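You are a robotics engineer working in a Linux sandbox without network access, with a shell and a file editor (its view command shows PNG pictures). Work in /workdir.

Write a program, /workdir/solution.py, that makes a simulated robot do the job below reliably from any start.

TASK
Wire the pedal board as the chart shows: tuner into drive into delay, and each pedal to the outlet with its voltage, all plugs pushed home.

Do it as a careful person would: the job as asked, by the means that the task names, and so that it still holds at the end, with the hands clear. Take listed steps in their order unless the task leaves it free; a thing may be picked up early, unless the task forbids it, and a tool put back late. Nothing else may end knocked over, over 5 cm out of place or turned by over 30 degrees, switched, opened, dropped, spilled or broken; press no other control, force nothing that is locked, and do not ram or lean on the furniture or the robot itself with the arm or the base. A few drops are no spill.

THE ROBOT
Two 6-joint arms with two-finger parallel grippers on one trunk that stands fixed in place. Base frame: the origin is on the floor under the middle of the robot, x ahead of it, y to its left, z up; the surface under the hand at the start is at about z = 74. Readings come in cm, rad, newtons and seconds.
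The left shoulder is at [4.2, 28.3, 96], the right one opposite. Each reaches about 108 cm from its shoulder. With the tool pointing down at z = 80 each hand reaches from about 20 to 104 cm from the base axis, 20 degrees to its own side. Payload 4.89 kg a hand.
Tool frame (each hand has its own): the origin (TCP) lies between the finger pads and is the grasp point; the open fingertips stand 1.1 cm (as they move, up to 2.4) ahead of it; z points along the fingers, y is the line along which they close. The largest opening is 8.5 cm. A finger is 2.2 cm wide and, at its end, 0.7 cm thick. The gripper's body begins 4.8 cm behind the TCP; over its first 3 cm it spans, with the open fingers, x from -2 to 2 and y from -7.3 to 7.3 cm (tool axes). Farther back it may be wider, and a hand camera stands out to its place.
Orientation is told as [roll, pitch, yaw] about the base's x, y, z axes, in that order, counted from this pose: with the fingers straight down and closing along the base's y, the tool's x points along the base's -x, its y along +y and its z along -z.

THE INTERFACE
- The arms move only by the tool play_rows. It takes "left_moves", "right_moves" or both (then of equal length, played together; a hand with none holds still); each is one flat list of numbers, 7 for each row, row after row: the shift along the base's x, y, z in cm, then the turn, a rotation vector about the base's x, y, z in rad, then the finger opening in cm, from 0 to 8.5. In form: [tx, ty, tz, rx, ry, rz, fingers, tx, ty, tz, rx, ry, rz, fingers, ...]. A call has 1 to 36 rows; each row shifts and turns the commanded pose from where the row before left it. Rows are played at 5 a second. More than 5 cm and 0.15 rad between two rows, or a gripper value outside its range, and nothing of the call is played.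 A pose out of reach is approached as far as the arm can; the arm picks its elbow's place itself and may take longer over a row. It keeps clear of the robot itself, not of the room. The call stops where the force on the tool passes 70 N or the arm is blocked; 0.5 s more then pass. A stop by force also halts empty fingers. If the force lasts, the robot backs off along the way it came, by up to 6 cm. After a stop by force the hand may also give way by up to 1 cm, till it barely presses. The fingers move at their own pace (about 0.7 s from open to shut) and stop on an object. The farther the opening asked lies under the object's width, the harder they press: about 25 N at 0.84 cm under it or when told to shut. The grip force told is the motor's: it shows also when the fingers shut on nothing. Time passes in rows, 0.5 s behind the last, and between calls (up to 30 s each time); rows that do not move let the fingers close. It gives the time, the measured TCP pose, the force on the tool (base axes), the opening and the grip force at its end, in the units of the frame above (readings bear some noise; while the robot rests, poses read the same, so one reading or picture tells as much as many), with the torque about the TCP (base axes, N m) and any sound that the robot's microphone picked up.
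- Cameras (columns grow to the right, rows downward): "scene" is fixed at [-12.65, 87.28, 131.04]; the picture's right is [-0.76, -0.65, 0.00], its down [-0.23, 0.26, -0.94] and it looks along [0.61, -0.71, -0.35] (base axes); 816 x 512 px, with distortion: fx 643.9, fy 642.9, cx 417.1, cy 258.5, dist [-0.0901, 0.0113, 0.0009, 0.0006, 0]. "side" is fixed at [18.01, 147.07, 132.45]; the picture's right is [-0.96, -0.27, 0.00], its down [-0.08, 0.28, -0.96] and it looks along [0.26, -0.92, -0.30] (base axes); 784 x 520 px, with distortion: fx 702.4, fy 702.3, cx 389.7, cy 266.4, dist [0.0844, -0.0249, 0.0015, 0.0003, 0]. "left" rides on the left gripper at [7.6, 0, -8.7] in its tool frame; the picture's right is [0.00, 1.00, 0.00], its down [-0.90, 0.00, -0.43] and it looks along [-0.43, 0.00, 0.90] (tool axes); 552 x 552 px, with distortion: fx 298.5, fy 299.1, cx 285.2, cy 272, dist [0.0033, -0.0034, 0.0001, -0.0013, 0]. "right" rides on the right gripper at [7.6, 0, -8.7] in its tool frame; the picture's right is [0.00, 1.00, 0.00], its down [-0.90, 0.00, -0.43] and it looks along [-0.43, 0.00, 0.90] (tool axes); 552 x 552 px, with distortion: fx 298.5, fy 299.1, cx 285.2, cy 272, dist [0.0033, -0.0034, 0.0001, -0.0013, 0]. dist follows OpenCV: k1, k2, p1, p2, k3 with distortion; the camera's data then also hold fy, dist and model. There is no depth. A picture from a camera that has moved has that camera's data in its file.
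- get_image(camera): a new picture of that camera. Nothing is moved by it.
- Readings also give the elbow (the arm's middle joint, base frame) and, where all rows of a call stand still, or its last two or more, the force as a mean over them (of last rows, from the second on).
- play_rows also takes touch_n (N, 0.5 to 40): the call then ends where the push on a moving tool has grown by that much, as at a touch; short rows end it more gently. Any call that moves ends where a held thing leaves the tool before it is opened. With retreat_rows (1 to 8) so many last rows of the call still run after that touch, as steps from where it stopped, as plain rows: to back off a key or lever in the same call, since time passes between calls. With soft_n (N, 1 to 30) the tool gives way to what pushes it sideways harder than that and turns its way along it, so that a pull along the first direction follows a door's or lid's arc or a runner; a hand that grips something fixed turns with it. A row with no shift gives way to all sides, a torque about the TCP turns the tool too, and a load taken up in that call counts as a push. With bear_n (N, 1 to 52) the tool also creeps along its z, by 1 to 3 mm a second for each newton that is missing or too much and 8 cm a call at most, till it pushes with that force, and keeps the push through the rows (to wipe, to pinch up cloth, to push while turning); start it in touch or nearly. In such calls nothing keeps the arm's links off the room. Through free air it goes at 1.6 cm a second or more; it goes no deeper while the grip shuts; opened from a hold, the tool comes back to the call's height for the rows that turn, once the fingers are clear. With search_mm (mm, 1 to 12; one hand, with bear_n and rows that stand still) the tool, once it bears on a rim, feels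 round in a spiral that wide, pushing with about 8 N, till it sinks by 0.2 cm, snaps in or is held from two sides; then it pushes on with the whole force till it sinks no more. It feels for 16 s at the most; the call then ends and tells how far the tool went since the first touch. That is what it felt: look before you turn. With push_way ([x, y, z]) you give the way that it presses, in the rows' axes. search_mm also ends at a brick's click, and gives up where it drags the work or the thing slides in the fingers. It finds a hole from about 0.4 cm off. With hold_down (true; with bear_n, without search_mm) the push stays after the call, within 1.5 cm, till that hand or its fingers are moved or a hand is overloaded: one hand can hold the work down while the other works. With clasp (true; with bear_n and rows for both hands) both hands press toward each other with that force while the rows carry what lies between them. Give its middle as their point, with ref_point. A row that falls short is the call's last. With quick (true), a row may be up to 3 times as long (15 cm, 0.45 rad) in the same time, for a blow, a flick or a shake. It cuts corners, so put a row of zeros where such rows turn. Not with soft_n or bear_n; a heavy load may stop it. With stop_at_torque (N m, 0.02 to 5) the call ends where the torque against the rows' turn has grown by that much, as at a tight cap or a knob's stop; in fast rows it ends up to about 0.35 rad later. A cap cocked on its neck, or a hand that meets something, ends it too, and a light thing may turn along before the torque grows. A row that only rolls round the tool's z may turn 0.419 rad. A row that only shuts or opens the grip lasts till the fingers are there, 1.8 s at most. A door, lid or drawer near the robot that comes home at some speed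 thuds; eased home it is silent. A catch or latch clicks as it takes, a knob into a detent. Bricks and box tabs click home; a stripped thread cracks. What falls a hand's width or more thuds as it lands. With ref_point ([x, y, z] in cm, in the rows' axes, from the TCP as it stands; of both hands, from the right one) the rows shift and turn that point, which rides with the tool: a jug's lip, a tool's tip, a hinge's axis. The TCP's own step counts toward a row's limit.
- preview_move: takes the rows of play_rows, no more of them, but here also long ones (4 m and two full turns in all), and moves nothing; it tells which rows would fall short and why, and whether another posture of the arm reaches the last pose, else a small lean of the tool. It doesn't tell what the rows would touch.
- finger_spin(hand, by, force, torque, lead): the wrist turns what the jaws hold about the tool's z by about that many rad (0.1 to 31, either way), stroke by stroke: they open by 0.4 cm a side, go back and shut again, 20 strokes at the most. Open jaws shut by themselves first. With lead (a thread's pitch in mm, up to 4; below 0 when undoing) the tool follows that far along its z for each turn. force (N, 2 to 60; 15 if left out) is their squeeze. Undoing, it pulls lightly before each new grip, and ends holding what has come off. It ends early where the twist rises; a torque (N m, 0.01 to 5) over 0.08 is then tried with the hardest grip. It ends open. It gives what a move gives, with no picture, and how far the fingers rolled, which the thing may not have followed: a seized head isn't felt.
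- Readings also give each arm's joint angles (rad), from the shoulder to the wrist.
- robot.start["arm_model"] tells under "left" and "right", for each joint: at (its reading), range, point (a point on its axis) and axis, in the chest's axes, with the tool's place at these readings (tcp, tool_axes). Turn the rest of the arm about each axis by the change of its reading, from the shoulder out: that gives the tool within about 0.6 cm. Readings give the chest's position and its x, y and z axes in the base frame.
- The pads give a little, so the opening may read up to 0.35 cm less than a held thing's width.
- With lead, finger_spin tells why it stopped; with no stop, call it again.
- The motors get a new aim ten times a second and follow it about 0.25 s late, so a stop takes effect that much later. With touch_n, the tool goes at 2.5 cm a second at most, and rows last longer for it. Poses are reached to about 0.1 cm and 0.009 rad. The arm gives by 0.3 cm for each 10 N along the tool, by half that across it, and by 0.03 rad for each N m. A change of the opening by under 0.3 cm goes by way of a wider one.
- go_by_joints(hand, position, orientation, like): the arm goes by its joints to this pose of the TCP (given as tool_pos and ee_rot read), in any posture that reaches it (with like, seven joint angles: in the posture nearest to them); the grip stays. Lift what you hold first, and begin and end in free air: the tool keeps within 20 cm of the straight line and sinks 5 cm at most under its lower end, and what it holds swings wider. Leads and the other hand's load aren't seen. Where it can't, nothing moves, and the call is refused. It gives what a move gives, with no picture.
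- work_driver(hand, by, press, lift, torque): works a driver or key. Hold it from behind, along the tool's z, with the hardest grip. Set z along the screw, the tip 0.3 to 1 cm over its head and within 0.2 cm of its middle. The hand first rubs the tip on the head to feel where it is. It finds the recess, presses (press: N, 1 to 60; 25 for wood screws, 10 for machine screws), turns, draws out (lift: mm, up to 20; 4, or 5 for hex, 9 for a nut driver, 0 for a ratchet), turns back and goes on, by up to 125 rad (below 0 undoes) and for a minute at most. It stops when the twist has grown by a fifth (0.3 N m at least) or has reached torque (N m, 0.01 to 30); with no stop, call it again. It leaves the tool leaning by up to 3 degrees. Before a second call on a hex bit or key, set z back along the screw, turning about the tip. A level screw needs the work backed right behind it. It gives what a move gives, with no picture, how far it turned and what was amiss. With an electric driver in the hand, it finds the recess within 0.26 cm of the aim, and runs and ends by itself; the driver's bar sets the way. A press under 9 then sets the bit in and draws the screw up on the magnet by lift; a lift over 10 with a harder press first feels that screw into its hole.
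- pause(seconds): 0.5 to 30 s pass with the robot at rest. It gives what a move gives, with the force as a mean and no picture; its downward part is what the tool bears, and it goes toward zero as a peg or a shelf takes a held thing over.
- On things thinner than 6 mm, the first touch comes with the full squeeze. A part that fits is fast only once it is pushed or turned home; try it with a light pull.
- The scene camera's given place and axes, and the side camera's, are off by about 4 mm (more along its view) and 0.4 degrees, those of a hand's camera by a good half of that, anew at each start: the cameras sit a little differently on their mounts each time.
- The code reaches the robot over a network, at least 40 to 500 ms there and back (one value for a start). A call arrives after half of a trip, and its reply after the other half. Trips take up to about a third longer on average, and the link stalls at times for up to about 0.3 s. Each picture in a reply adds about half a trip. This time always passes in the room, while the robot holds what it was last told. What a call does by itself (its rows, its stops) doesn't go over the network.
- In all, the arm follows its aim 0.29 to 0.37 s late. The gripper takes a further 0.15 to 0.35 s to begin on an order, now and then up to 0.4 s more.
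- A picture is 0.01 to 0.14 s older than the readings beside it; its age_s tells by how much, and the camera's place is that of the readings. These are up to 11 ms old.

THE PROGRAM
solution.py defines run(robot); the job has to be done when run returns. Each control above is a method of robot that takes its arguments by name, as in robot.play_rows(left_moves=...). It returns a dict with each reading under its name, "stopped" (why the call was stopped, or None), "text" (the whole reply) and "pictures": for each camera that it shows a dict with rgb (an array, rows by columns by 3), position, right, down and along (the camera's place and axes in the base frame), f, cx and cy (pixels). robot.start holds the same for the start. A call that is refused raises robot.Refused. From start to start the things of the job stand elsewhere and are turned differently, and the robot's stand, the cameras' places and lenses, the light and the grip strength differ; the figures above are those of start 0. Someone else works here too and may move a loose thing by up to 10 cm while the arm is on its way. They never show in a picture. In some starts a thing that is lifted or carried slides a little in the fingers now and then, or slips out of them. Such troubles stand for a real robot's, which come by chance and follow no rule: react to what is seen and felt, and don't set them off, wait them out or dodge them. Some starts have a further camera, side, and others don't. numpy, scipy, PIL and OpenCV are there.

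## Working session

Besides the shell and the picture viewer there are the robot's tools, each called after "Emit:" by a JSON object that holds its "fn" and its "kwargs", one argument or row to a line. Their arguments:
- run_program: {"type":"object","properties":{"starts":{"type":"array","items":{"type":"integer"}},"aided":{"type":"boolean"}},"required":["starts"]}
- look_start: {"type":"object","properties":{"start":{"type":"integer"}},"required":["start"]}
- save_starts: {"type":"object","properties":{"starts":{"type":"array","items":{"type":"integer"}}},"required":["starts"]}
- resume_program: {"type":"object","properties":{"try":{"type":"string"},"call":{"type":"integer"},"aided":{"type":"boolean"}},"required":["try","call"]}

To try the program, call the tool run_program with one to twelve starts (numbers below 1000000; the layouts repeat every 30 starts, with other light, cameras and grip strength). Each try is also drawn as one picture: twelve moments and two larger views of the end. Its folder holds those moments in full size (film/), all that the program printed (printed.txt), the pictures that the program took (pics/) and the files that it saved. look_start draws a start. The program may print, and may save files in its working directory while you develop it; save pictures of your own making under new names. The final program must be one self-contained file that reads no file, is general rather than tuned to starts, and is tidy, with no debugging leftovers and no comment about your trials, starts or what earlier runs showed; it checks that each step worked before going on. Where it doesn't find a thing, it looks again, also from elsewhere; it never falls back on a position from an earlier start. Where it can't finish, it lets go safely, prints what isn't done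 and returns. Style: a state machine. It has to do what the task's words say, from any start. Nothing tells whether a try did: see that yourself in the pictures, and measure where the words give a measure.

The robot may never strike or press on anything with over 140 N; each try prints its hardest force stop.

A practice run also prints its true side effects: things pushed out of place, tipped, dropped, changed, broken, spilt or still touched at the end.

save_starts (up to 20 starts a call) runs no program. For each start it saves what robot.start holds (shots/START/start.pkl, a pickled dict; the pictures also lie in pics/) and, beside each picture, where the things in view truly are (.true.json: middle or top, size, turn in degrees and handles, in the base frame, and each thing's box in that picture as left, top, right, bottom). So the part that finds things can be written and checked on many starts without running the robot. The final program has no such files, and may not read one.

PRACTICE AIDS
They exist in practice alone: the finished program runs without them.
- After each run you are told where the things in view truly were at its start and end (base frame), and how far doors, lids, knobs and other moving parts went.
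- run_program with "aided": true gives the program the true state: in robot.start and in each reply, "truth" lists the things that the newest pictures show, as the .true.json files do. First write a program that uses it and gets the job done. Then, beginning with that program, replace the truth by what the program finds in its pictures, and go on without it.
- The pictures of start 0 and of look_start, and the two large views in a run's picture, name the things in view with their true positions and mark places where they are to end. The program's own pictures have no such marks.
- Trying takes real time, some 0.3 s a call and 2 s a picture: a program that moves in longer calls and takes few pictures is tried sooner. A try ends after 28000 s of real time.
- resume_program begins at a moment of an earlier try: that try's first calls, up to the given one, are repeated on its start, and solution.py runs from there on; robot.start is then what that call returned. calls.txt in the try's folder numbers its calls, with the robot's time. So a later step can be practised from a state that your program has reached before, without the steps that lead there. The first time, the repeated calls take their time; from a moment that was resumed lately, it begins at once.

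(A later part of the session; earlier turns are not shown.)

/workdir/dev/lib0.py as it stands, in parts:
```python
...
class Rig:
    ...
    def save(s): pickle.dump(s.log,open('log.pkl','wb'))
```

Emit:
{"fn": "run_program", "kwargs": {
  "starts": [20,21,22,23,24,25,26,27,28,29]
}}

```text
start 20: the program ran to its end; ended at 350 s after 180 calls; force stops 0; side effects: none; picture: runs/012_start20/film.png
truly, at the start (base frame, cm): red patch lead middle [57.9, 6.9, 74.4]; jack plug middle [69.2, 12.9, 74.7], turned -84.0 degrees; jack plug middle [70.2, 3.4, 74.7], turned -84.0 degrees; blue patch lead middle [59.6, -13.8, 74.3]; jack plug middle [71.7, -9.8, 74.7], turned -94.0 degrees; jack plug middle [71.1, -19.4, 74.7], turned -94.0 degrees; power lead middle [67.3, 39.0, 74.2]; power plug middle [79.1, 38.3, 74.6], turned -117.0 degrees; power plug middle [74.8, 29.8, 74.6], turned -117.0 degrees; power lead middle [60.5, 3.8, 74.2]; power plug middle [71.5, 8.0, 74.6], turned -92.0 degrees; power plug middle [71.1, -1.6, 74.6], turned -92.0 degrees; power lead middle [63.4, -27.3, 74.2]; power plug middle [74.6, -23.3, 74.6], turned -94.0 degrees; power plug middle [73.9, -32.9, 74.6], turned -94.0 degrees
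truly, at the end (base frame, cm): red patch lead middle [69.0, 14.8, 75.7]; jack plug middle [80.7, 18.0, 77.4], turned -90.0 degrees; jack plug middle [80.7, 11.8, 77.4], turned -90.0 degrees; blue patch lead middle [69.8, -3.9, 75.8]; jack plug middle [80.7, 5.8, 77.4], turned -90.0 degrees; jack plug middle [80.7, -13.8, 77.4], turned -90.0 degrees; power lead middle [70.4, 10.0, 76.3]; power plug middle [80.1, 21.0, 77.4], turned -90.0 degrees; power plug middle [80.1, -1.0, 77.4], turned -90.0 degrees; power lead middle [69.8, 0.4, 75.5]; power plug middle [80.1, 8.8, 77.4], turned -90.0 degrees; power plug middle [80.1, -7.0, 77.4], turned -90.0 degrees; power lead middle [69.5, -10.2, 75.7]; power plug middle [80.1, -4.0, 77.4], turned -90.0 degrees; power plug middle [80.1, -16.8, 77.4], turned -90.0 degrees
tuner out: home
drive in: home
drive out: home
delay in: home
supply 18V: home
drive 18V: home
supply 12V: home
delay 12V: home
supply 9V: home
tuner 9V: home
All ten plugs are home.

start 21: the program ran to its end; ended at 567 s after 287 calls; force stops 0; side effects: none; picture: runs/012_start21/film.png
truly, at the start (base frame, cm): red patch lead middle [59.5, 7.0, 74.3]; jack plug middle [69.2, 15.3, 74.7], turned -71.0 degrees; jack plug middle [72.3, 6.2, 74.7], turned -71.0 degrees; blue patch lead middle [53.2, -13.0, 74.3]; jack plug middle [62.1, -3.8, 74.7], turned -66.0 degrees; jack plug middle [66.2, -13.2, 74.7], turned -70.0 degrees; power lead middle [64.5, 26.4, 74.2]; power plug middle [71.5, 36.0, 74.6], turned -60.0 degrees; power plug middle [76.3, 27.7, 74.6], turned -60.0 degrees; power lead middle [64.0, -7.0, 74.2]; power plug middle [73.3, 0.4, 74.6], turned -75.0 degrees; power plug middle [75.8, -8.9, 74.6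], turned -75.0 degrees; power lead middle [64.3, -32.7, 74.2]; power plug middle [76.1, -31.3, 74.6], turned -107.0 degrees; power plug middle [73.3, -40.5, 74.6], turned -107.0 degrees
truly, at the end (base frame, cm): red patch lead middle [69.0, 9.8, 75.8]; jack plug middle [80.7, 13.0, 77.4], turned -90.0 degrees; jack plug middle [80.7, 6.8, 77.4], turned -90.0 degrees; blue patch lead middle [69.9, -9.0, 76.0]; jack plug middle [80.7, 0.8, 77.4], turned -90.0 degrees; jack plug middle [80.7, -18.8, 77.4], turned -90.0 degrees; power lead middle [70.4, 5.0, 76.3]; power plug middle [80.1, 16.0, 77.4], turned -90.0 degrees; power plug middle [80.1, -6.0, 77.4], turned -90.0 degrees; power lead middle [70.3, -5.4, 75.8]; power plug middle [80.1, -12.0, 77.4], turned 90.0 degrees; power plug middle [80.1, 3.8, 77.4], turned -90.0 degrees; power lead middle [69.5, -15.2, 75.8]; power plug middle [80.1, -9.0, 77.4], turned -90.0 degrees; power plug middle [80.1, -21.8, 77.4], turned -90.0 degrees
drive in: home
tuner out: home
delay in: home
drive out: home
drive 18V: home
supply 18V: home
supply 12V: home
delay 12V: home
supply 9V: home
tuner 9V: home
All ten plugs are home.

start 22: the program ran to its end; ended at 570 s after 267 calls; force stops 0; side effects: none; picture: runs/012_start22/film.png
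truly, at the start (base frame, cm): red patch lead middle [54.5, 17.7, 74.3]; jack plug middle [67.0, 20.2, 74.7], turned -101.0 degrees; jack plug middle [65.2, 10.8, 74.7], turned -101.0 degrees; blue patch lead middle [58.2, -8.8, 74.4]; jack plug middle [67.2, 1.3, 74.7], turned -71.0 degrees; jack plug middle [70.2, -7.8, 74.7], turned -71.0 degrees; power lead middle [52.7, 33.0, 74.2]; power plug middle [63.8, 37.2, 74.6], turned -93.0 degrees; power plug middle [63.3, 27.6, 74.6], turned -93.0 degrees; power lead middle [54.2, 2.1, 74.2]; power plug middle [65.0, 6.9, 74.6], turned -90.0 degrees; power plug middle [65.0, -2.7, 74.6], turned -90.0 degrees; power lead middle [45.0, -18.5, 73.6]; power plug middle [54.9, -12.2, 74.6], turned -81.0 degrees; power plug middle [56.4, -21.5, 74.6], turned -81.0 degrees
truly, at the end (base frame, cm): red patch lead middle [64.0, 14.7, 75.7]; jack plug middle [75.7, 18.0, 77.4], turned -90.0 degrees; jack plug middle [75.7, 11.8, 77.4], turned -90.0 degrees; blue patch lead middle [65.0, -4.9, 75.9]; jack plug middle [75.7, 5.8, 77.4], turned -90.0 degrees; jack plug middle [75.7, -13.8, 77.4], turned -90.0 degrees; power lead middle [65.4, 9.9, 76.4]; power plug middle [75.1, 21.0, 77.4], turned -90.0 degrees; power plug middle [75.1, -1.0, 77.4], turned -90.0 degrees; power lead middle [64.7, 1.0, 75.8]; power plug middle [75.1, 8.8, 77.4], turned -90.0 degrees; power plug middle [75.1, -7.0, 77.4], turned -90.0 degrees; power lead middle [64.5, -10.6, 75.8]; power plug middle [75.1, -4.0, 77.4], turned -90.0 degrees; power plug middle [75.1, -16.8, 77.4], turned -90.0 degrees
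drive in: home
tuner out: home
delay in: home
drive out: home
drive 18V: home
supply 18V: home
delay 12V: home
supply 12V: home
supply 9V: home
tuner 9V: home
drive in: home
All ten plugs are home.

start 23: the program ran to its end; ended at 599 s after 292 calls; force stops 0; side effects: none; picture: runs/012_start23/film.png
truly, at the start (base frame, cm): red patch lead middle [55.8, 5.1, 74.4]; jack plug middle [66.6, 11.8, 74.7], turned -80.0 degrees; jack plug middle [68.3, 2.4, 74.7], turned -80.0 degrees; blue patch lead middle [53.5, -16.3, 74.3]; jack plug middle [63.7, -8.5, 74.7], turned -74.0 degrees; jack plug middle [66.2, -17.8, 74.7], turned -74.0 degrees; power lead middle [63.3, 9.5, 74.2]; power plug middle [72.6, 16.9, 74.6], turned -75.0 degrees; power plug middle [75.1, 7.6, 74.6], turned -75.0 degrees; power lead middle [64.8, -12.2, 74.2]; power plug middle [74.5, -6.1, 74.6], turned -78.0 degrees; power plug middle [76.6, -15.4, 74.6], turned -78.0 degrees; power lead middle [62.1, -31.7, 74.2]; power plug middle [71.8, -24.8, 74.6], turned -79.0 degrees; power plug middle [73.7, -34.2, 74.6], turned -79.0 degrees
truly, at the end (base frame, cm): red patch lead middle [69.0, 4.5, 75.8]; jack plug middle [80.7, 8.0, 77.4], turned -90.0 degrees; jack plug middle [80.7, 1.8, 77.4], turned -90.0 degrees; blue patch lead middle [70.0, -13.6, 76.0]; jack plug middle [80.7, -4.2, 77.4], turned -90.0 degrees; jack plug middle [80.7, -23.8, 77.4], turned -90.0 degrees; power lead middle [70.4, 0.3, 76.2]; power plug middle [80.1, 11.0, 77.4], turned -90.0 degrees; power plug middle [80.1, -11.0, 77.4], turned -90.0 degrees; power lead middle [70.7, -8.1, 75.6]; power plug middle [80.1, -1.2, 77.4], turned -90.0 degrees; power plug middle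 [80.1, -17.0, 77.4], turned -90.0 degrees; power lead middle [69.5, -20.1, 75.8]; power plug middle [80.1, -14.0, 77.4], turned -90.0 degrees; power plug middle [80.1, -26.8, 77.4], turned -90.0 degrees
drive in: home
tuner out: home
delay in: home
drive out: home
drive 18V: home
supply 18V: home
supply 12V: home
delay 12V: home
tuner 9V: home
supply 9V: home
delay in: home
All ten plugs are home.

start 24: the program ran to its end; ended at 385 s after 180 calls; force stops 0; side effects: none; picture: runs/012_start24/film.png
truly, at the start (base frame, cm): red patch lead middle [56.7, 15.9, 74.3]; jack plug middle [67.9, 22.2, 74.7], turned -83.0 degrees; jack plug middle [69.1, 12.6, 74.7], turned -83.0 degrees; blue patch lead middle [58.0, -5.1, 74.4]; jack plug middle [68.6, 1.9, 74.7], turned -80.0 degrees; jack plug middle [70.6, -7.5, 74.7], turned -78.0 degrees; power lead middle [61.5, 36.2, 74.2]; power plug middle [73.4, 35.9, 74.6], turned -115.0 degrees; power plug middle [69.3, 27.2, 74.6], turned -115.0 degrees; power lead middle [56.2, 4.3, 74.2]; power plug middle [67.7, 7.1, 74.6], turned -99.0 degrees; power plug middle [66.1, -2.3, 74.6], turned -99.0 degrees; power lead middle [48.9, -22.4, 74.2]; power plug middle [56.1, -13.0, 74.6], turned -61.0 degrees; power plug middle [60.7, -21.3, 74.6], turned -61.0 degrees
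truly, at the end (base frame, cm): red patch lead middle [64.0, 14.8, 75.7]; jack plug middle [75.7, 18.0, 77.4], turned -90.0 degrees; jack plug middle [75.7, 11.8, 77.4], turned -90.0 degrees; blue patch lead middle [64.8, -4.1, 75.8]; jack plug middle [75.7, 5.8, 77.4], turned -90.0 degrees; jack plug middle [75.7, -13.8, 77.4], turned -90.0 degrees; power lead middle [65.4, 10.1, 76.2]; power plug middle [75.1, 21.0, 77.4], turned -90.0 degrees; power plug middle [75.1, -1.0, 77.4], turned -90.0 degrees; power lead middle [64.8, 0.2, 75.6]; power plug middle [75.1, 8.8, 77.4], turned -90.0 degrees; power plug middle [75.1, -7.0, 77.4], turned -90.0 degrees; power lead middle [64.5, -10.1, 75.7]; power plug middle [75.1, -4.0, 77.4], turned -90.0 degrees; power plug middle [75.1, -16.8, 77.4], turned -90.0 degrees
drive in: home
tuner out: home
delay in: home
drive out: home
supply 18V: home
drive 18V: home
supply 12V: home
delay 12V: home
supply 9V: home
tuner 9V: home
All ten plugs are home.

start 25: the program ran to its end; ended at 560 s after 228 calls; force stops 0; side effects: none; picture: runs/012_start25/film.png
truly, at the start (base frame, cm): red patch lead middle [48.1, 6.0, 74.3]; jack plug middle [59.6, 11.5, 74.7], turned -86.0 degrees; jack plug middle [60.3, 2.0, 74.7], turned -86.0 degrees; blue patch lead middle [53.9, -16.9, 74.4]; jack plug middle [63.4, -8.5, 74.7], turned -71.0 degrees; jack plug middle [66.7, -17.5, 74.7], turned -70.0 degrees; power lead middle [56.7, 26.6, 74.2]; power plug middle [68.2, 29.4, 74.6], turned -100.0 degrees; power plug middle [66.5, 19.9, 74.6], turned -100.0 degrees; power lead middle [59.9, -7.2, 74.2]; power plug middle [68.1, 1.4, 74.6], turned -67.0 degrees; power plug middle [71.8, -7.4,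 74.6], turned -67.0 degrees; power lead middle [57.7, -34.6, 74.2]; power plug middle [68.0, -28.6, 74.6], turned -84.0 degrees; power plug middle [69.0, -38.2, 74.6], turned -84.0 degrees
truly, at the end (base frame, cm): red patch lead middle [64.0, 14.9, 75.7]; jack plug middle [75.7, 18.0, 77.4], turned -90.0 degrees; jack plug middle [75.7, 11.8, 77.4], turned -90.0 degrees; blue patch lead middle [64.9, -3.8, 75.7]; jack plug middle [75.7, 5.8, 77.4], turned -90.0 degrees; jack plug middle [75.7, -13.8, 77.4], turned -90.0 degrees; power lead middle [65.4, 9.9, 76.3]; power plug middle [75.1, 21.0, 77.4], turned -90.0 degrees; power plug middle [75.1, -1.0, 77.4], turned -90.0 degrees; power lead middle [65.6, -1.4, 75.5]; power plug middle [75.1, 8.8, 77.4], turned -90.0 degrees; power plug middle [75.1, -7.0, 77.4], turned -90.0 degrees; power lead middle [64.5, -10.3, 75.7]; power plug middle [75.1, -4.0, 77.4], turned -90.0 degrees; power plug middle [75.1, -16.8, 77.4], turned -90.0 degrees
tuner out: home
drive in: home
drive out: home
delay in: home
drive 18V: home
supply 18V: home
supply 12V: home
delay 12V: home
supply 9V: home
tuner 9V: home
All ten plugs are home.

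start 26: the program ran to its end; ended at 572 s after 270 calls; force stops 0; side effects: none; picture: runs/012_start26/film.png
truly, at the start (base frame, cm): red patch lead middle [51.6, 17.7, 74.4]; jack plug middle [63.2, 23.2, 74.7], turned -86.0 degrees; jack plug middle [63.8, 13.6, 74.7], turned -86.0 degrees; blue patch lead middle [46.7, -1.2, 74.1]; jack plug middle [59.1, 1.8, 74.7], turned -98.0 degrees; jack plug middle [57.8, -7.6, 74.7], turned -98.0 degrees; power lead middle [52.2, 22.7, 74.2]; power plug middle [63.0, 27.7, 74.6], turned -90.0 degrees; power plug middle [63.1, 18.1, 74.6], turned -90.0 degrees; power lead middle [57.7, 0.8, 74.3]; power plug middle [67.1, 3.6, 74.6], turned -80.0 degrees; power plug middle [68.8, -5.9, 74.6], turned -80.0 degrees; power lead middle [60.1, -24.9, 74.2]; power plug middle [71.5, -21.6, 74.6], turned -98.0 degrees; power plug middle [70.2, -31.1, 74.6], turned -98.0 degrees
truly, at the end (base frame, cm): red patch lead middle [64.0, 14.9, 75.7]; jack plug middle [75.7, 18.0, 77.4], turned -90.0 degrees; jack plug middle [75.7, 11.8, 77.4], turned -90.0 degrees; blue patch lead middle [67.3, -5.0, 76.6]; jack plug middle [75.7, 5.8, 77.4], turned -89.0 degrees; jack plug middle [75.7, -13.8, 77.4], turned -90.0 degrees; power lead middle [65.4, 9.9, 76.3]; power plug middle [75.1, 21.0, 77.4], turned -90.0 degrees; power plug middle [75.1, -1.0, 77.4], turned -90.0 degrees; power lead middle [67.4, -2.5, 76.2]; power plug middle [75.1, -7.0, 77.4], turned -90.0 degrees; power plug middle [75.1, 8.8, 77.4], turned -90.0 degrees; power lead middle [64.5, -10.6, 75.7]; power plug middle [75.1, -4.0, 77.4], turned -90.0 degrees; power plug middle [75.1, -16.8, 77.4], turned -90.0 degrees
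drive in: home
tuner out: home
delay in: home
drive out: home
drive 18V: home
supply 18V: home
supply 12V: home
delay 12V: home
supply 9V: home
tuner 9V: home
drive 18V: home
All ten plugs are home.

start 27: the program ran to its end; ended at 365 s after 194 calls; force stops 0; side effects: none; picture: runs/012_start27/film.png
truly, at the start (base frame, cm): red patch lead middle [47.3, 5.9, 74.2]; jack plug middle [59.3, 10.3, 74.7], turned -91.0 degrees; jack plug middle [59.1, 0.8, 74.7], turned -92.0 degrees; blue patch lead middle [54.8, -7.8, 74.4]; jack plug middle [67.4, -9.0, 74.7], turned -118.0 degrees; jack plug middle [63.1, -17.5, 74.7], turned -117.0 degrees; power lead middle [67.0, 42.5, 74.2]; power plug middle [78.7, 40.7, 74.6], turned -123.0 degrees; power plug middle [73.6, 32.6, 74.6], turned -123.0 degrees; power lead middle [60.5, 0.2, 74.2]; power plug middle [70.1, 7.1, 74.6], turned -78.0 degrees; power plug middle [72.1, -2.3, 74.6], turned -78.0 degrees; power lead middle [50.5, -29.7, 74.2]; power plug middle [60.8, -23.8, 74.6], turned -84.0 degrees; power plug middle [61.8, -33.3, 74.6], turned -84.0 degrees
truly, at the end (base frame, cm): red patch lead middle [64.0, 14.9, 75.7]; jack plug middle [75.7, 18.0, 77.4], turned -90.0 degrees; jack plug middle [75.7, 11.8, 77.4], turned -90.0 degrees; blue patch lead middle [64.8, -3.9, 75.8]; jack plug middle [75.7, 5.8, 77.4], turned -89.0 degrees; jack plug middle [75.7, -13.8, 77.4], turned -90.0 degrees; power lead middle [65.4, 10.0, 76.3]; power plug middle [75.1, 21.0, 77.4], turned -90.0 degrees; power plug middle [75.1, -1.0, 77.4], turned -90.0 degrees; power lead middle [64.8, 0.3, 75.4]; power plug middle [75.1, 8.8, 77.4], turned -90.0 degrees; power plug middle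 [75.1, -7.0, 77.4], turned -90.0 degrees; power lead middle [64.5, -10.1, 75.7]; power plug middle [75.1, -4.0, 77.4], turned -90.0 degrees; power plug middle [75.1, -16.8, 77.4], turned -90.0 degrees
tuner out: home
drive in: home
drive out: home
delay in: home
supply 18V: home
drive 18V: home
supply 12V: home
delay 12V: home
supply 9V: home
tuner 9V: home
All ten plugs are home.

start 28: the program ran to its end; ended at 462 s after 252 calls; force stops 0; side effects: none; picture: runs/012_start28/film.png
truly, at the start (base frame, cm): red patch lead middle [48.7, 11.4, 74.4]; jack plug middle [61.2, 14.0, 74.7], turned -99.0 degrees; jack plug middle [59.6, 4.7, 74.7], turned -100.0 degrees; blue patch lead middle [48.8, -10.1, 74.3]; jack plug middle [60.6, -5.1, 74.7], turned -89.0 degrees; jack plug middle [60.8, -14.6, 74.7], turned -89.0 degrees; power lead middle [56.0, 20.0, 74.2]; power plug middle [64.0, 28.7, 74.6], turned -67.0 degrees; power plug middle [67.8, 19.9, 74.6], turned -67.0 degrees; power lead middle [60.7, 5.0, 74.2]; power plug middle [72.2, 7.7, 74.6], turned -101.0 degrees; power plug middle [70.5, -1.7, 74.6], turned -101.0 degrees; power lead middle [57.3, -23.2, 74.2]; power plug middle [68.1, -18.4, 74.6], turned -90.0 degrees; power plug middle [68.1, -28.0, 74.6], turned -90.0 degrees
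truly, at the end (base frame, cm): red patch lead middle [64.1, 14.3, 75.7]; jack plug middle [75.7, 18.0, 77.4], turned -90.0 degrees; jack plug middle [75.7, 11.8, 77.4], turned -90.0 degrees; blue patch lead middle [64.8, -3.8, 75.8]; jack plug middle [75.7, 5.8, 77.4], turned -90.0 degrees; jack plug middle [75.7, -13.8, 77.4], turned -90.0 degrees; power lead middle [65.4, 9.9, 76.3]; power plug middle [75.1, 21.0, 77.4], turned -90.0 degrees; power plug middle [75.1, -1.0, 77.4], turned -90.0 degrees; power lead middle [64.8, 0.6, 75.5]; power plug middle [75.1, 8.8, 77.4], turned -90.0 degrees; power plug middle [75.1, -7.0, 77.4], turned -90.0 degrees; power lead middle [64.5, -10.1, 75.7]; power plug middle [75.1, -4.0, 77.4], turned -90.0 degrees; power plug middle [75.1, -16.8, 77.4], turned -90.0 degrees
drive in: home
tuner out: home
drive out: home
delay in: home
supply 18V: home
drive 18V: home
supply 12V: home
delay 12V: home
supply 9V: home
tuner 9V: home
All ten plugs are home.

start 29: the program ran to its end; ended at 379 s after 192 calls; force stops 0; side effects: none; picture: runs/012_start29/film.png
truly, at the start (base frame, cm): red patch lead middle [50.4, 11.4, 74.3]; jack plug middle [58.3, 21.3, 74.7], turned -59.0 degrees; jack plug middle [63.2, 13.0, 74.7], turned -63.0 degrees; blue patch lead middle [48.1, -8.0, 74.4]; jack plug middle [60.8, -9.7, 74.7], turned -117.0 degrees; jack plug middle [56.0, -17.9, 74.7], turned -120.0 degrees; power lead middle [47.7, 32.3, 74.2]; power plug middle [59.0, 35.9, 74.6], turned -96.0 degrees; power plug middle [58.0, 26.4, 74.6], turned -96.0 degrees; power lead middle [52.4, 0.8, 74.2]; power plug middle [62.8, 6.3, 74.6], turned -79.0 degrees; power plug middle [63.7, -3.1, 74.6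], turned -87.0 degrees; power lead middle [61.4, -36.0, 74.2]; power plug middle [70.6, -28.4, 74.6], turned -74.0 degrees; power plug middle [73.2, -37.7, 74.6], turned -74.0 degrees
truly, at the end (base frame, cm): red patch lead middle [59.0, 14.8, 75.7]; jack plug middle [70.7, 18.0, 77.4], turned -90.0 degrees; jack plug middle [70.7, 11.8, 77.4], turned -90.0 degrees; blue patch lead middle [59.8, -3.9, 75.8]; jack plug middle [70.7, 5.8, 77.4], turned -90.0 degrees; jack plug middle [70.7, -13.8, 77.4], turned -90.0 degrees; power lead middle [60.4, 9.9, 76.3]; power plug middle [70.1, 21.0, 77.4], turned -90.0 degrees; power plug middle [70.1, -1.0, 77.4], turned -90.0 degrees; power lead middle [59.8, 0.4, 75.5]; power plug middle [70.1, 8.8, 77.4], turned -90.0 degrees; power plug middle [70.1, -7.0, 77.4], turned -90.0 degrees; power lead middle [59.5, -10.5, 75.6]; power plug middle [70.1, -4.0, 77.4], turned -90.0 degrees; power plug middle [70.1, -16.8, 77.4], turned -90.0 degrees
drive in: home
tuner out: home
drive out: home
delay in: home
supply 18V: home
drive 18V: home
supply 12V: home
delay 12V: home
supply 9V: home
tuner 9V: home
All ten plugs are home.
```

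View /workdir/runs/012_start21/film.png

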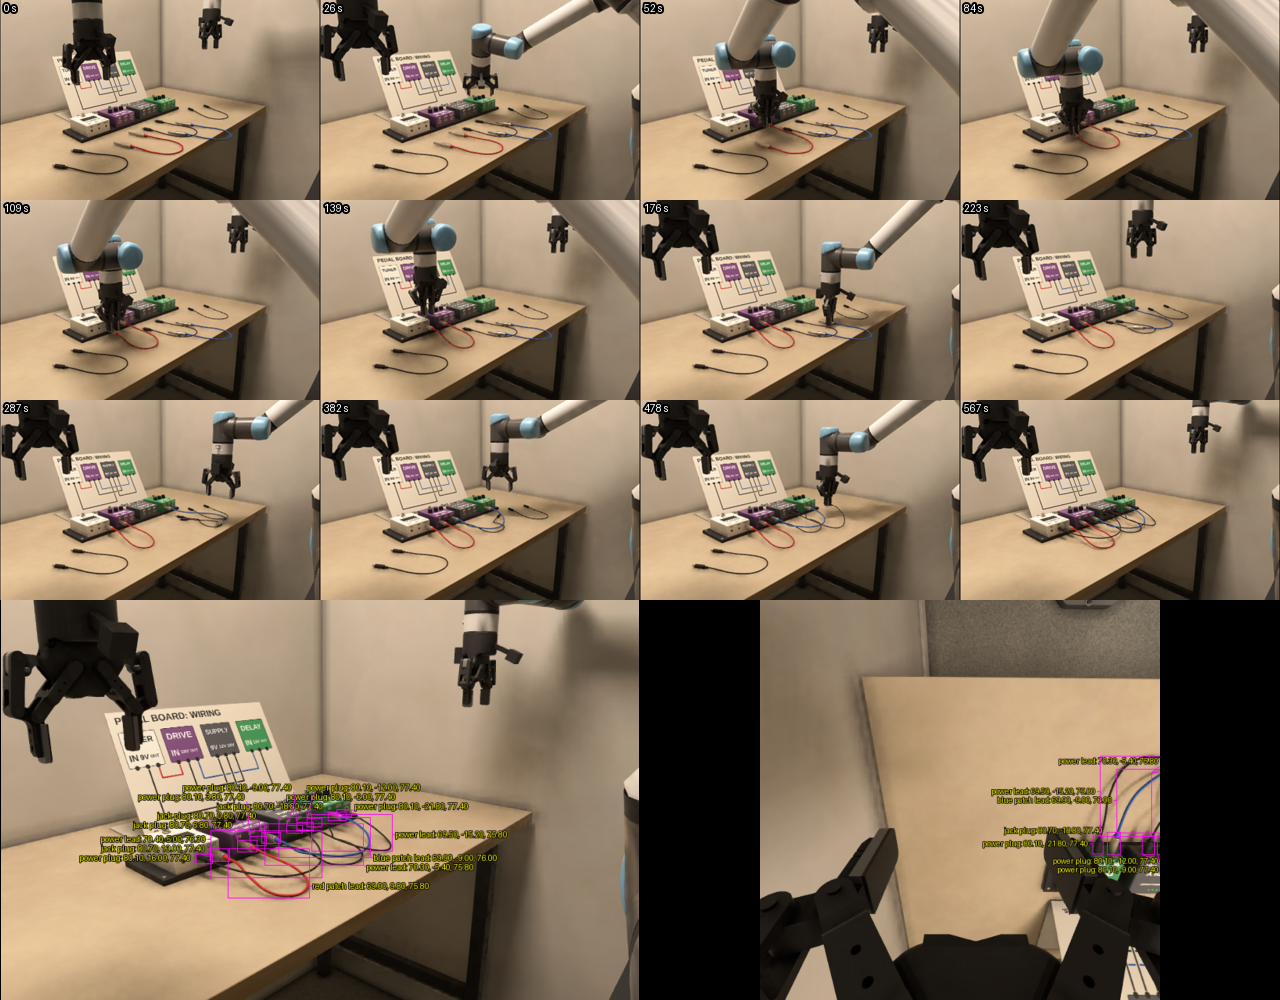

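```bash
cd /workdir && for s in 20 21 22 23 24 25 26 27 28 29; do echo "$s: $(ls runs/012_start$s/pics | grep -c png) pics; last: $(ls runs/012_start$s/pics | grep png | tail -5 | tr '\n' ' ')"; done; ls runs/012_start21 runs/012_start21/film; ls runs/012_start21/pics | head -40; head -30 runs/012_start21/calls.txt; cat runs/012_start21/printed.txt
```

```text
20: 49 pics; last: 200_left.png 209_right.png 211_right.png 213_left.png 215_left.png 
21: 71 pics; last: 316_left.png 324_right.png 326_right.png 329_left.png 331_left.png 
22: 71 pics; last: 300_left.png 302_right.png 304_right.png 306_left.png 308_left.png 
23: 79 pics; last: 329_right.png 331_right.png 333_right.png 335_left.png 337_left.png 
24: 49 pics; last: 202_left.png 210_right.png 212_right.png 215_left.png 217_left.png 
25: 61 pics; last: 253_left.png 262_right.png 264_right.png 266_left.png 268_left.png 
26: 73 pics; last: 304_left.png 306_right.png 308_right.png 310_left.png 312_left.png 
27: 53 pics; last: 215_left.png 224_right.png 226_right.png 228_left.png 230_left.png 
28: 67 pics; last: 277_left.png 286_right.png 288_right.png 290_left.png 292_left.png 
29: 52 pics; last: 213_left.png 222_right.png 224_right.png 226_left.png 228_left.png 
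runs/012_start21:
calls.txt
film
film.png
pics
printed.txt
solution.py

runs/012_start21/film:
00_0s.png
01_26s.png
02_52s.png
03_84s.png
04_109s.png
05_139s.png
06_176s.png
07_223s.png
08_287s.png
09_382s.png
10_478s.png
11_567s.png
000_left.json
000_left.png
000_right.json
000_right.png
000_scene.json
000_scene.png
000_side.json
000_side.png
002_left.json
002_left.png
003_right.json
003_right.png
005_left.json
005_left.png
008_left.json
008_left.png
010_left.json
010_left.png
013_left.json
013_left.png
015_left.json
015_left.png
018_right.json
018_right.png
020_right.json
020_right.png
023_right.json
023_right.png
025_right.json
025_right.png
028_left.json
028_left.png
030_left.json
030_left.png
037_left.json
037_left.png
047_left.json
047_left.png
050_left.json
050_left.png
1 1.6 s play_rows
2 1.7 s get_image
3 2.0 s get_image
4 4.4 s play_rows
5 4.5 s get_image
6 8.7 s play_rows
7 8.9 s get_image
8 11.2 s play_rows
9 11.3 s get_image
10 14.8 s play_rows
11 15.0 s get_image
12 17.3 s play_rows
13 17.4 s get_image
14 20.2 s play_rows
15 20.4 s get_image
16 22.7 s play_rows
17 22.8 s get_image
18 26.3 s play_rows
19 26.5 s get_image
20 28.7 s play_rows
21 28.9 s get_image
22 33.5 s play_rows
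23 33.7 s get_image
24 36.8 s play_rows
25 37.0 s get_image
26 39.4 s play_rows
27 43.4 s play_rows
28 45.1 s play_rows
29 47.3 s play_rows
30 47.4 s get_image
drive in: home
tuner out: home
delay in: home
drive out: home
drive 18V: home
supply 18V: home
supply 12V: home
delay 12V: home
supply 9V: home
tuner 9V: home
All ten plugs are home.
```

```bash
cd /workdir && cat > dev/t20.py <<'EOF'
import json, glob, numpy as np, cv2
from PIL import Image
def load(path):
    return np.array(Image.open(path).convert("RGB"))
rows=[]
for s in range(20,30):
    d=f"runs/012_start{s}/pics/"
    a=load(d+"008_left.png")[0:330]; b=load(d+"018_right.png")[0:330]
    im=np.hstack([a,b]).copy(); cv2.putText(im,str(s),(5,30),0,1,(255,255,0),2); rows.append(im)
Image.fromarray(np.vstack(rows[:5])).save("dev/lab_a.png"); Image.fromarray(np.vstack(rows[5:])).save("dev/lab_b.png")
d="runs/012_start21/pics/"
ims=[load(d+n) for n in ("324_right.png","326_right.png","329_left.png","331_left.png")]
Image.fromarray(np.vstack([np.hstack(ims[:2]),np.hstack(ims[2:])])).save("dev/end21.png")
EOF
python3 dev/t20.py
```

```text
Traceback (most recent call last):
  File "/workdir/dev/t20.py", line 8, in <module>
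    a=load(d+"008_left.png")[0:330]; b=load(d+"018_right.png")[0:330]
      ~~~~^^^^^^^^^^^^^^^^^^
  File "/workdir/dev/t20.py", line 4, in load
    return np.array(Image.open(path).convert("RGB"))
                    ~~~~~~~~~~^^^^^^
FileNotFoundError: [Errno 2] No such file or directory: 'runs/012_start23/pics/008_left.png'
```

View /workdir/dev/lab_a.png

```text
The path /workdir/dev/lab_a.png does not exist. Please provide a valid path.
```

View /workdir/dev/lab_b.png

```text
The path /workdir/dev/lab_b.png does not exist. Please provide a valid path.
```

View /workdir/dev/end21.png

```text
The path /workdir/dev/end21.png does not exist. Please provide a valid path.
```

```bash
cd /workdir && cat > dev/t20.py <<'EOF'
import json, glob, numpy as np, cv2
from PIL import Image
def load(path):
    return np.array(Image.open(path).convert("RGB"))
rows=[]
for s in range(20,30):
    d=f"runs/012_start{s}/pics/"
    L=sorted(glob.glob(d+"*_left.png")); R=sorted(glob.glob(d+"*_right.png"))
    a=load(L[3])[0:330]; b=load(R[2])[0:330]
    im=np.hstack([a,b]).copy(); cv2.putText(im,str(s),(5,30),0,1,(255,255,0),2); rows.append(im)
Image.fromarray(np.vstack(rows[:5])).save("dev/lab_a.png"); Image.fromarray(np.vstack(rows[5:])).save("dev/lab_b.png")
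d="runs/012_start21/pics/"
ims=[load(d+n) for n in ("324_right.png","326_right.png","329_left.png","331_left.png")]
Image.fromarray(np.vstack([np.hstack(ims[:2]),np.hstack(ims[2:])])).save("dev/end21.png")
EOF
python3 dev/t20.py; ls -la dev/lab_a.png dev/lab_b.png dev/end21.png
```

```text
-rw-r--r-- 1 agent agent 1400282 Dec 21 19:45 dev/end21.png
-rw-r--r-- 1 agent agent 2056847 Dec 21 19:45 dev/lab_a.png
-rw-r--r-- 1 agent agent 2035752 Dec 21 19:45 dev/lab_b.png
```

View /workdir/dev/lab_a.png

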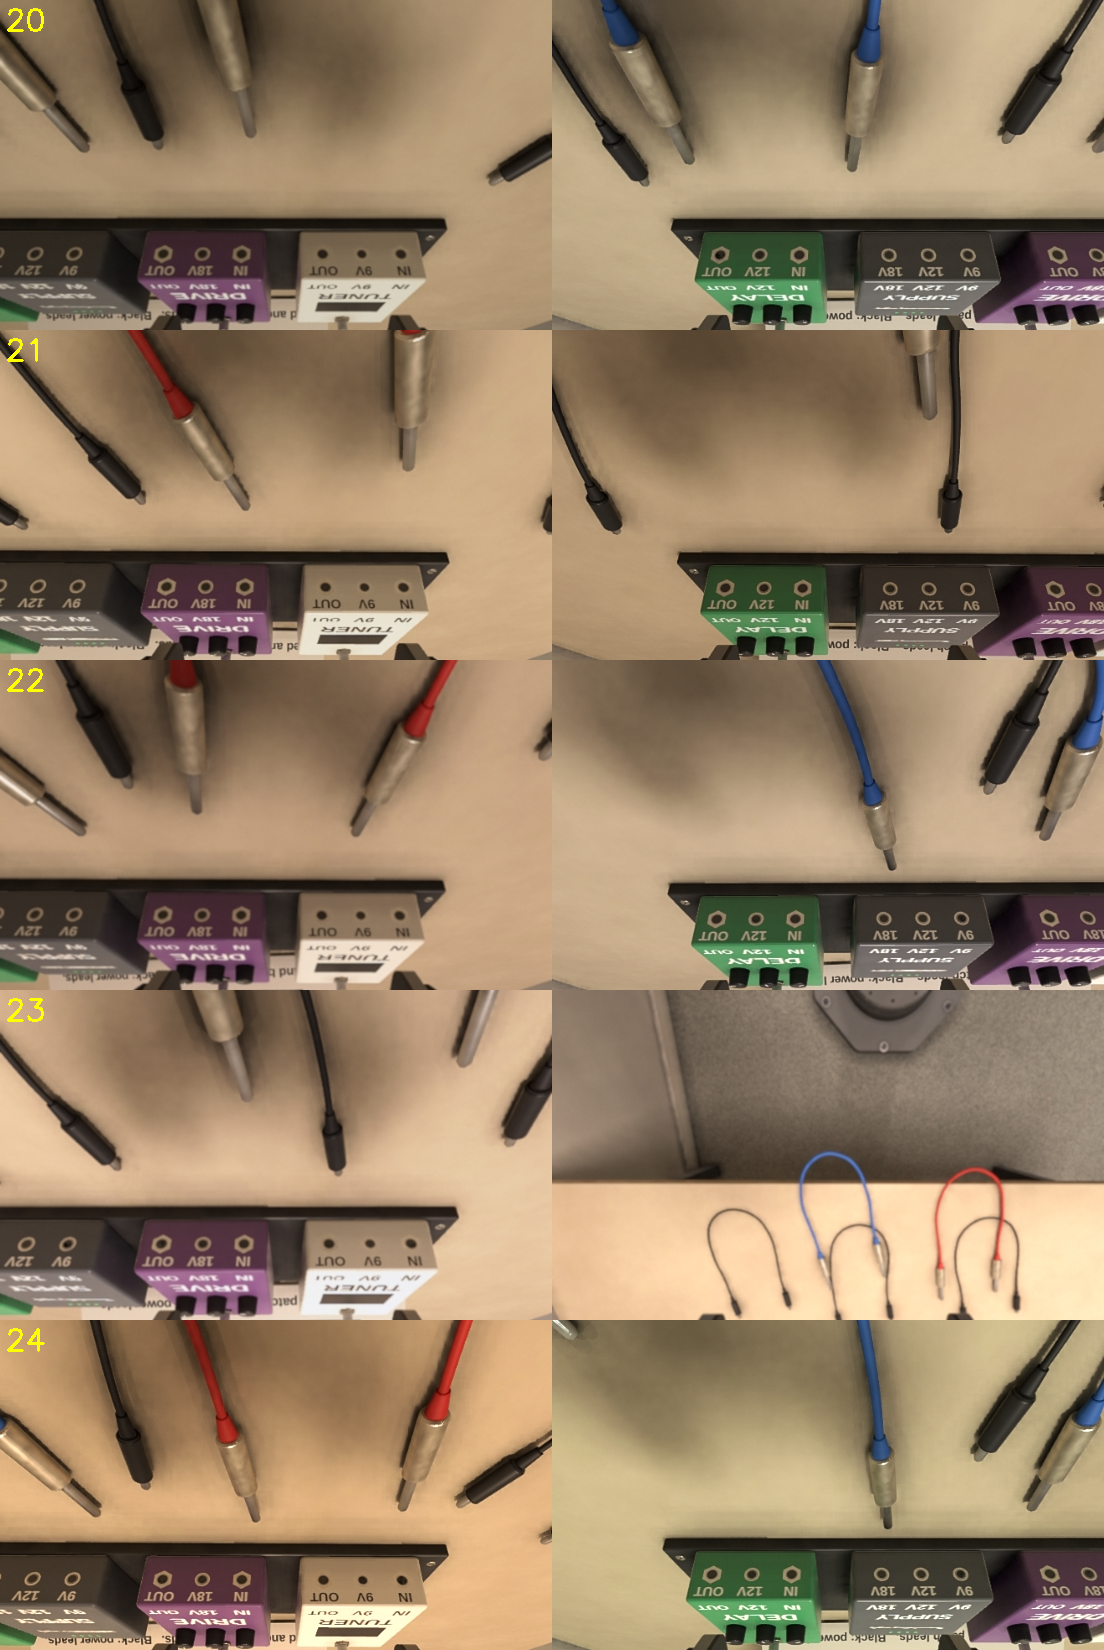

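View /workdir/dev/lab_b.png

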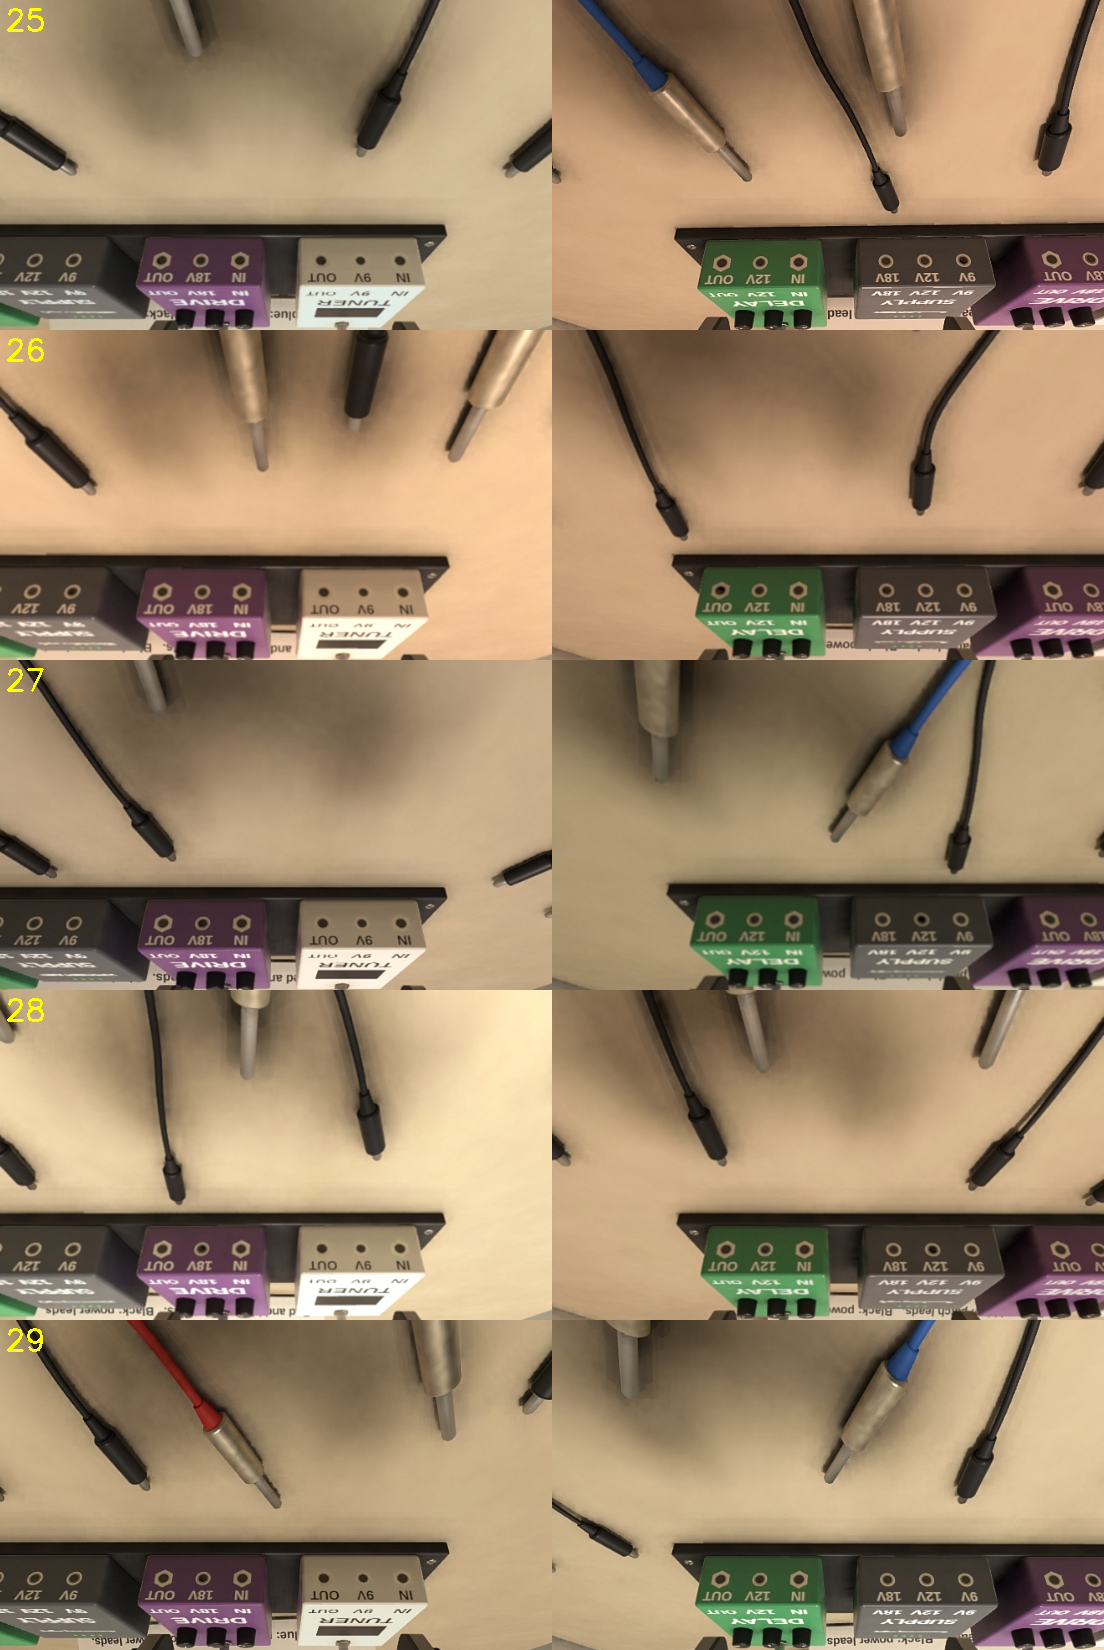

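View /workdir/dev/end21.png

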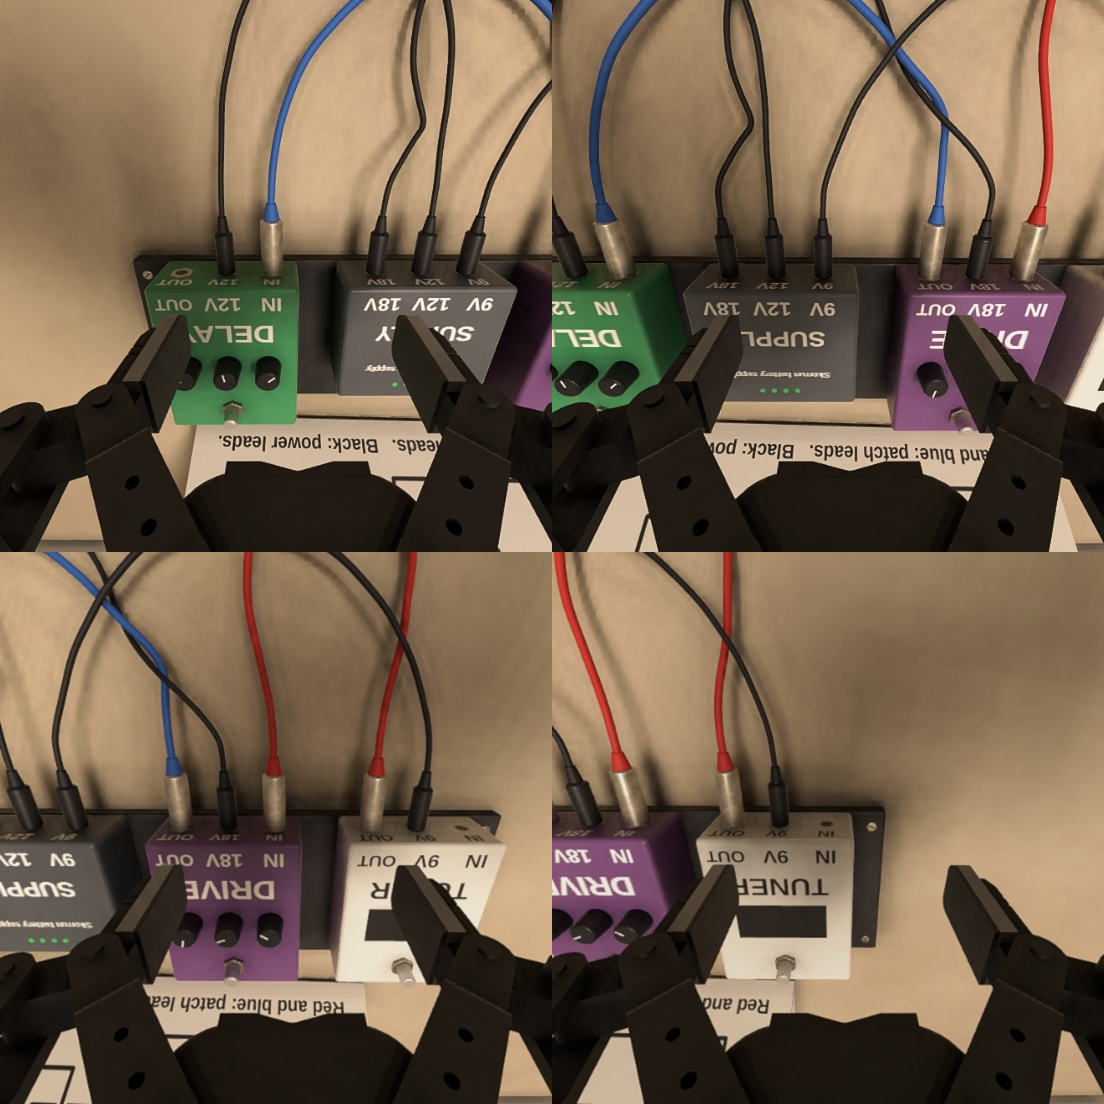

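```bash
cd /workdir && cat runs/012_start21/pics/047_left.json | head -c 1200; echo; cat > dev/t21.py <<'EOF'
import json, glob, sys, os, numpy as np
from PIL import Image
for run in sys.argv[1:]:
    d=f"runs/{run}/"
    calls=[l.split() for l in open(d+"calls.txt")]
    pics=sorted(p for p in glob.glob(d+"pics/*.png") if not os.path.basename(p).startswith("000"))
    looks=[i for i,c in enumerate(calls) if c[3]=="get_image"]
    assert len(looks)==len(pics),(len(looks),len(pics))
    out=[];prev=-1
    for i,p in zip(looks,pics):
        j=json.load(open(p[:-4]+".json"))
        z=j["position"][2]-8.7-74
        kind="S" if z>20 else "I" if z>12.5 else "G" if z>11.6 else "c" if z>9.5 else "H"
        out.append(f"{i-prev-1}:{kind}{os.path.basename(p)[:3]}");prev=i
    print(run," ".join(out[11:]))
    print()
EOF
python3 dev/t21.py $(for s in 20 21 22 23 24 25 26 27 28 29; do echo 012_start$s; done)
```

```text
{"position": [58.94, 11.41, 110.4], "right": [-0.0001, 1.0, -0.0028], "down": [0.9017, 0.0014, 0.4324], "along": [0.4324, -0.0025, -0.9017], "f": 298.5, "cx": 285.2, "cy": 272.0, "fy": 299.1, "dist": [0.0033, -0.0034, 0.0001, -0.0013, 0], "model": "radial", "age_s": 0.028}
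012_start20 1:S028 1:I030 4:H037 7:S047 1:I050 4:H056 7:S067 1:I069 4:H076 7:S087 1:I089 4:H096 7:S105 1:I108 4:H114 7:S123 1:I126 4:H132 7:S141 1:I143 4:H149 7:S158 1:I160 4:H166 7:S175 1:I177 4:H183 7:S192 1:I194 4:H200 7:G209 1:G211 1:G213 1:G215

012_start21 1:S028 1:I030 4:H037 7:S047 1:I050 4:H056 15:G077 1:G079 12:G095 1:G097 9:S109 1:I111 1:I114 7:S124 1:I126 4:H132 7:S141 1:I144 1:I146 7:S156 1:I158 1:I160 7:S170 1:I172 1:I174 7:S183 1:I186 1:I188 7:S197 1:I199 4:H205 7:S214 1:I216 4:H222 7:S230 1:I232 1:I235 7:S243 1:I246 4:H251 7:S260 1:I262 4:H267 7:S276 1:I278 4:H284 7:S292 1:I294 4:H300 7:S308 1:I310 4:H316 7:G324 1:G326 1:G329 1:G331

012_start22 1:S028 1:I030 4:H037 11:S052 1:I055 4:H061 7:S072 1:I074 4:H081 7:S090 1:I093 1:I095 7:S106 1:I108 1:I111 7:S121 1:I123 1:I125 7:S135 1:I138 4:H143 7:S153 1:I155 4:H161 7:S169 1:I172 1:I174 7:S183 1:I185 4:H191 7:S199 1:I202 4:H207 7:S216 1:I218 1:I220 7:S229 1:I231 4:H236 7:S245 1:I247 4:H253 7:S261 1:I264 4:H269 7:G278 1:G280 1:G282 1:G284 1:G286 1:G288 10:G300 1:G302 1:G304 1:G306 1:G308

012_start23 1:H026 1:c029 1:S031 1:I034 4:H040 7:S051 1:I053 4:H060 7:S071 1:I073 1:I076 7:S087 1:I089 4:H096 7:S105 1:I108 1:I110 7:S120 1:I123 1:I125 7:S135 1:S137 1:I140 1:I142 7:S151 1:I154 1:I156 5:S163 1:I165 4:H171 9:S182 1:I184 1:I187 7:S196 1:I198 4:H204 7:S212 1:I215 4:H220 7:S229 1:I231 4:H236 7:S245 1:I247 4:H253 7:S261 1:I263 4:H269 7:S277 1:I280 1:I282 7:S290 1:I293 4:H298 7:G306 1:G308 1:G311 1:G313 1:G315 12:G329 1:G331 1:G333 1:G335 1:G337

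012_start24 1:S028 1:I031 4:H038 7:S049 1:I051 4:H058 7:S069 1:I072 4:H078 7:S088 1:I091 4:H097 7:S107 1:I109 4:H116 7:S125 1:I128 4:H133 7:S143 1:I145 4:H151 7:S160 1:I162 4:H168 7:S177 1:I179 4:H185 7:S194 1:I196 4:H202 7:G210 1:G212 1:G215 1:G217

012_start25 1:S029 1:I031 4:H038 7:S049 1:I052 1:I054 7:S065 1:I068 1:I070 7:S080 1:I083 4:H089 7:S099 1:I101 4:H108 7:S117 1:I120 4:H126 7:S135 1:I137 4:H143 7:S152 1:I155 1:I157 7:S166 1:I168 4:H174 7:S183 1:I185 4:H191 7:S199 1:I202 4:H207 7:S216 1:I218 1:I220 7:S229 1:I232 4:H237 7:S246 1:I248 4:H253 7:G262 1:G264 1:G266 1:G268

012_start26 1:S028 1:I030 4:H037 7:S047 1:I050 4:H056 7:S067 1:I070 4:H076 7:S086 1:I089 1:I091 8:S103 1:I106 4:H112 7:S121 1:I124 4:H130 7:S139 1:I141 1:I143 7:S153 1:I155 1:I157 5:S164 1:I167 1:I169 7:S178 1:I180 1:I182 5:S189 1:I191 4:H197 7:S206 1:I208 4:H213 7:S222 1:I224 4:H230 7:S238 1:I241 1:I243 7:S252 1:I254 4:H259 7:S268 1:I270 4:H275 7:G284 1:G286 1:G288 1:G290 1:G292 10:G304 1:G306 1:G308 1:G310 1:G312

012_start27 1:S028 1:I030 4:H037 7:S047 1:I050 4:H056 7:S067 1:I069 4:H076 7:S086 1:I089 4:H096 7:S105 1:I108 4:H114 7:S123 1:I126 1:I128 7:S137 1:I140 4:H145 7:S154 1:I157 4:H162 7:S171 1:I174 4:H179 7:S188 1:S190 1:I193 4:H198 7:S207 1:I209 4:H215 7:G224 1:G226 1:G228 1:G230

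012_start28 1:S027 1:I030 4:H036 7:S046 1:I049 1:I051 7:S062 1:I065 1:I067 7:S078 1:I081 1:I083 7:S093 1:I096 4:H102 7:S112 1:I114 4:H120 7:S129 1:I132 1:I134 7:S143 1:I146 4:H151 7:S160 1:I163 4:H168 7:S177 1:I180 1:I182 7:S191 1:I193 4:H199 7:S207 1:I210 4:H215 7:S224 1:I226 4:H232 7:S240 1:I242 1:I245 7:S253 1:I256 4:H261 7:S270 1:I272 4:H277 7:G286 1:G288 1:G290 1:G292

012_start29 1:S028 1:I030 4:H037 7:S047 1:I050 4:H056 7:S067 1:I069 4:H076 7:S086 1:I089 4:H095 7:S105 1:I108 4:H114 7:S123 1:I126 1:I128 7:S137 1:I140 4:H145 7:S154 1:I157 4:H162 7:S171 1:I174 4:H179 7:S188 1:I190 4:H196 7:S205 1:I207 4:H213 7:G222 1:G224 1:G226 1:G228
```

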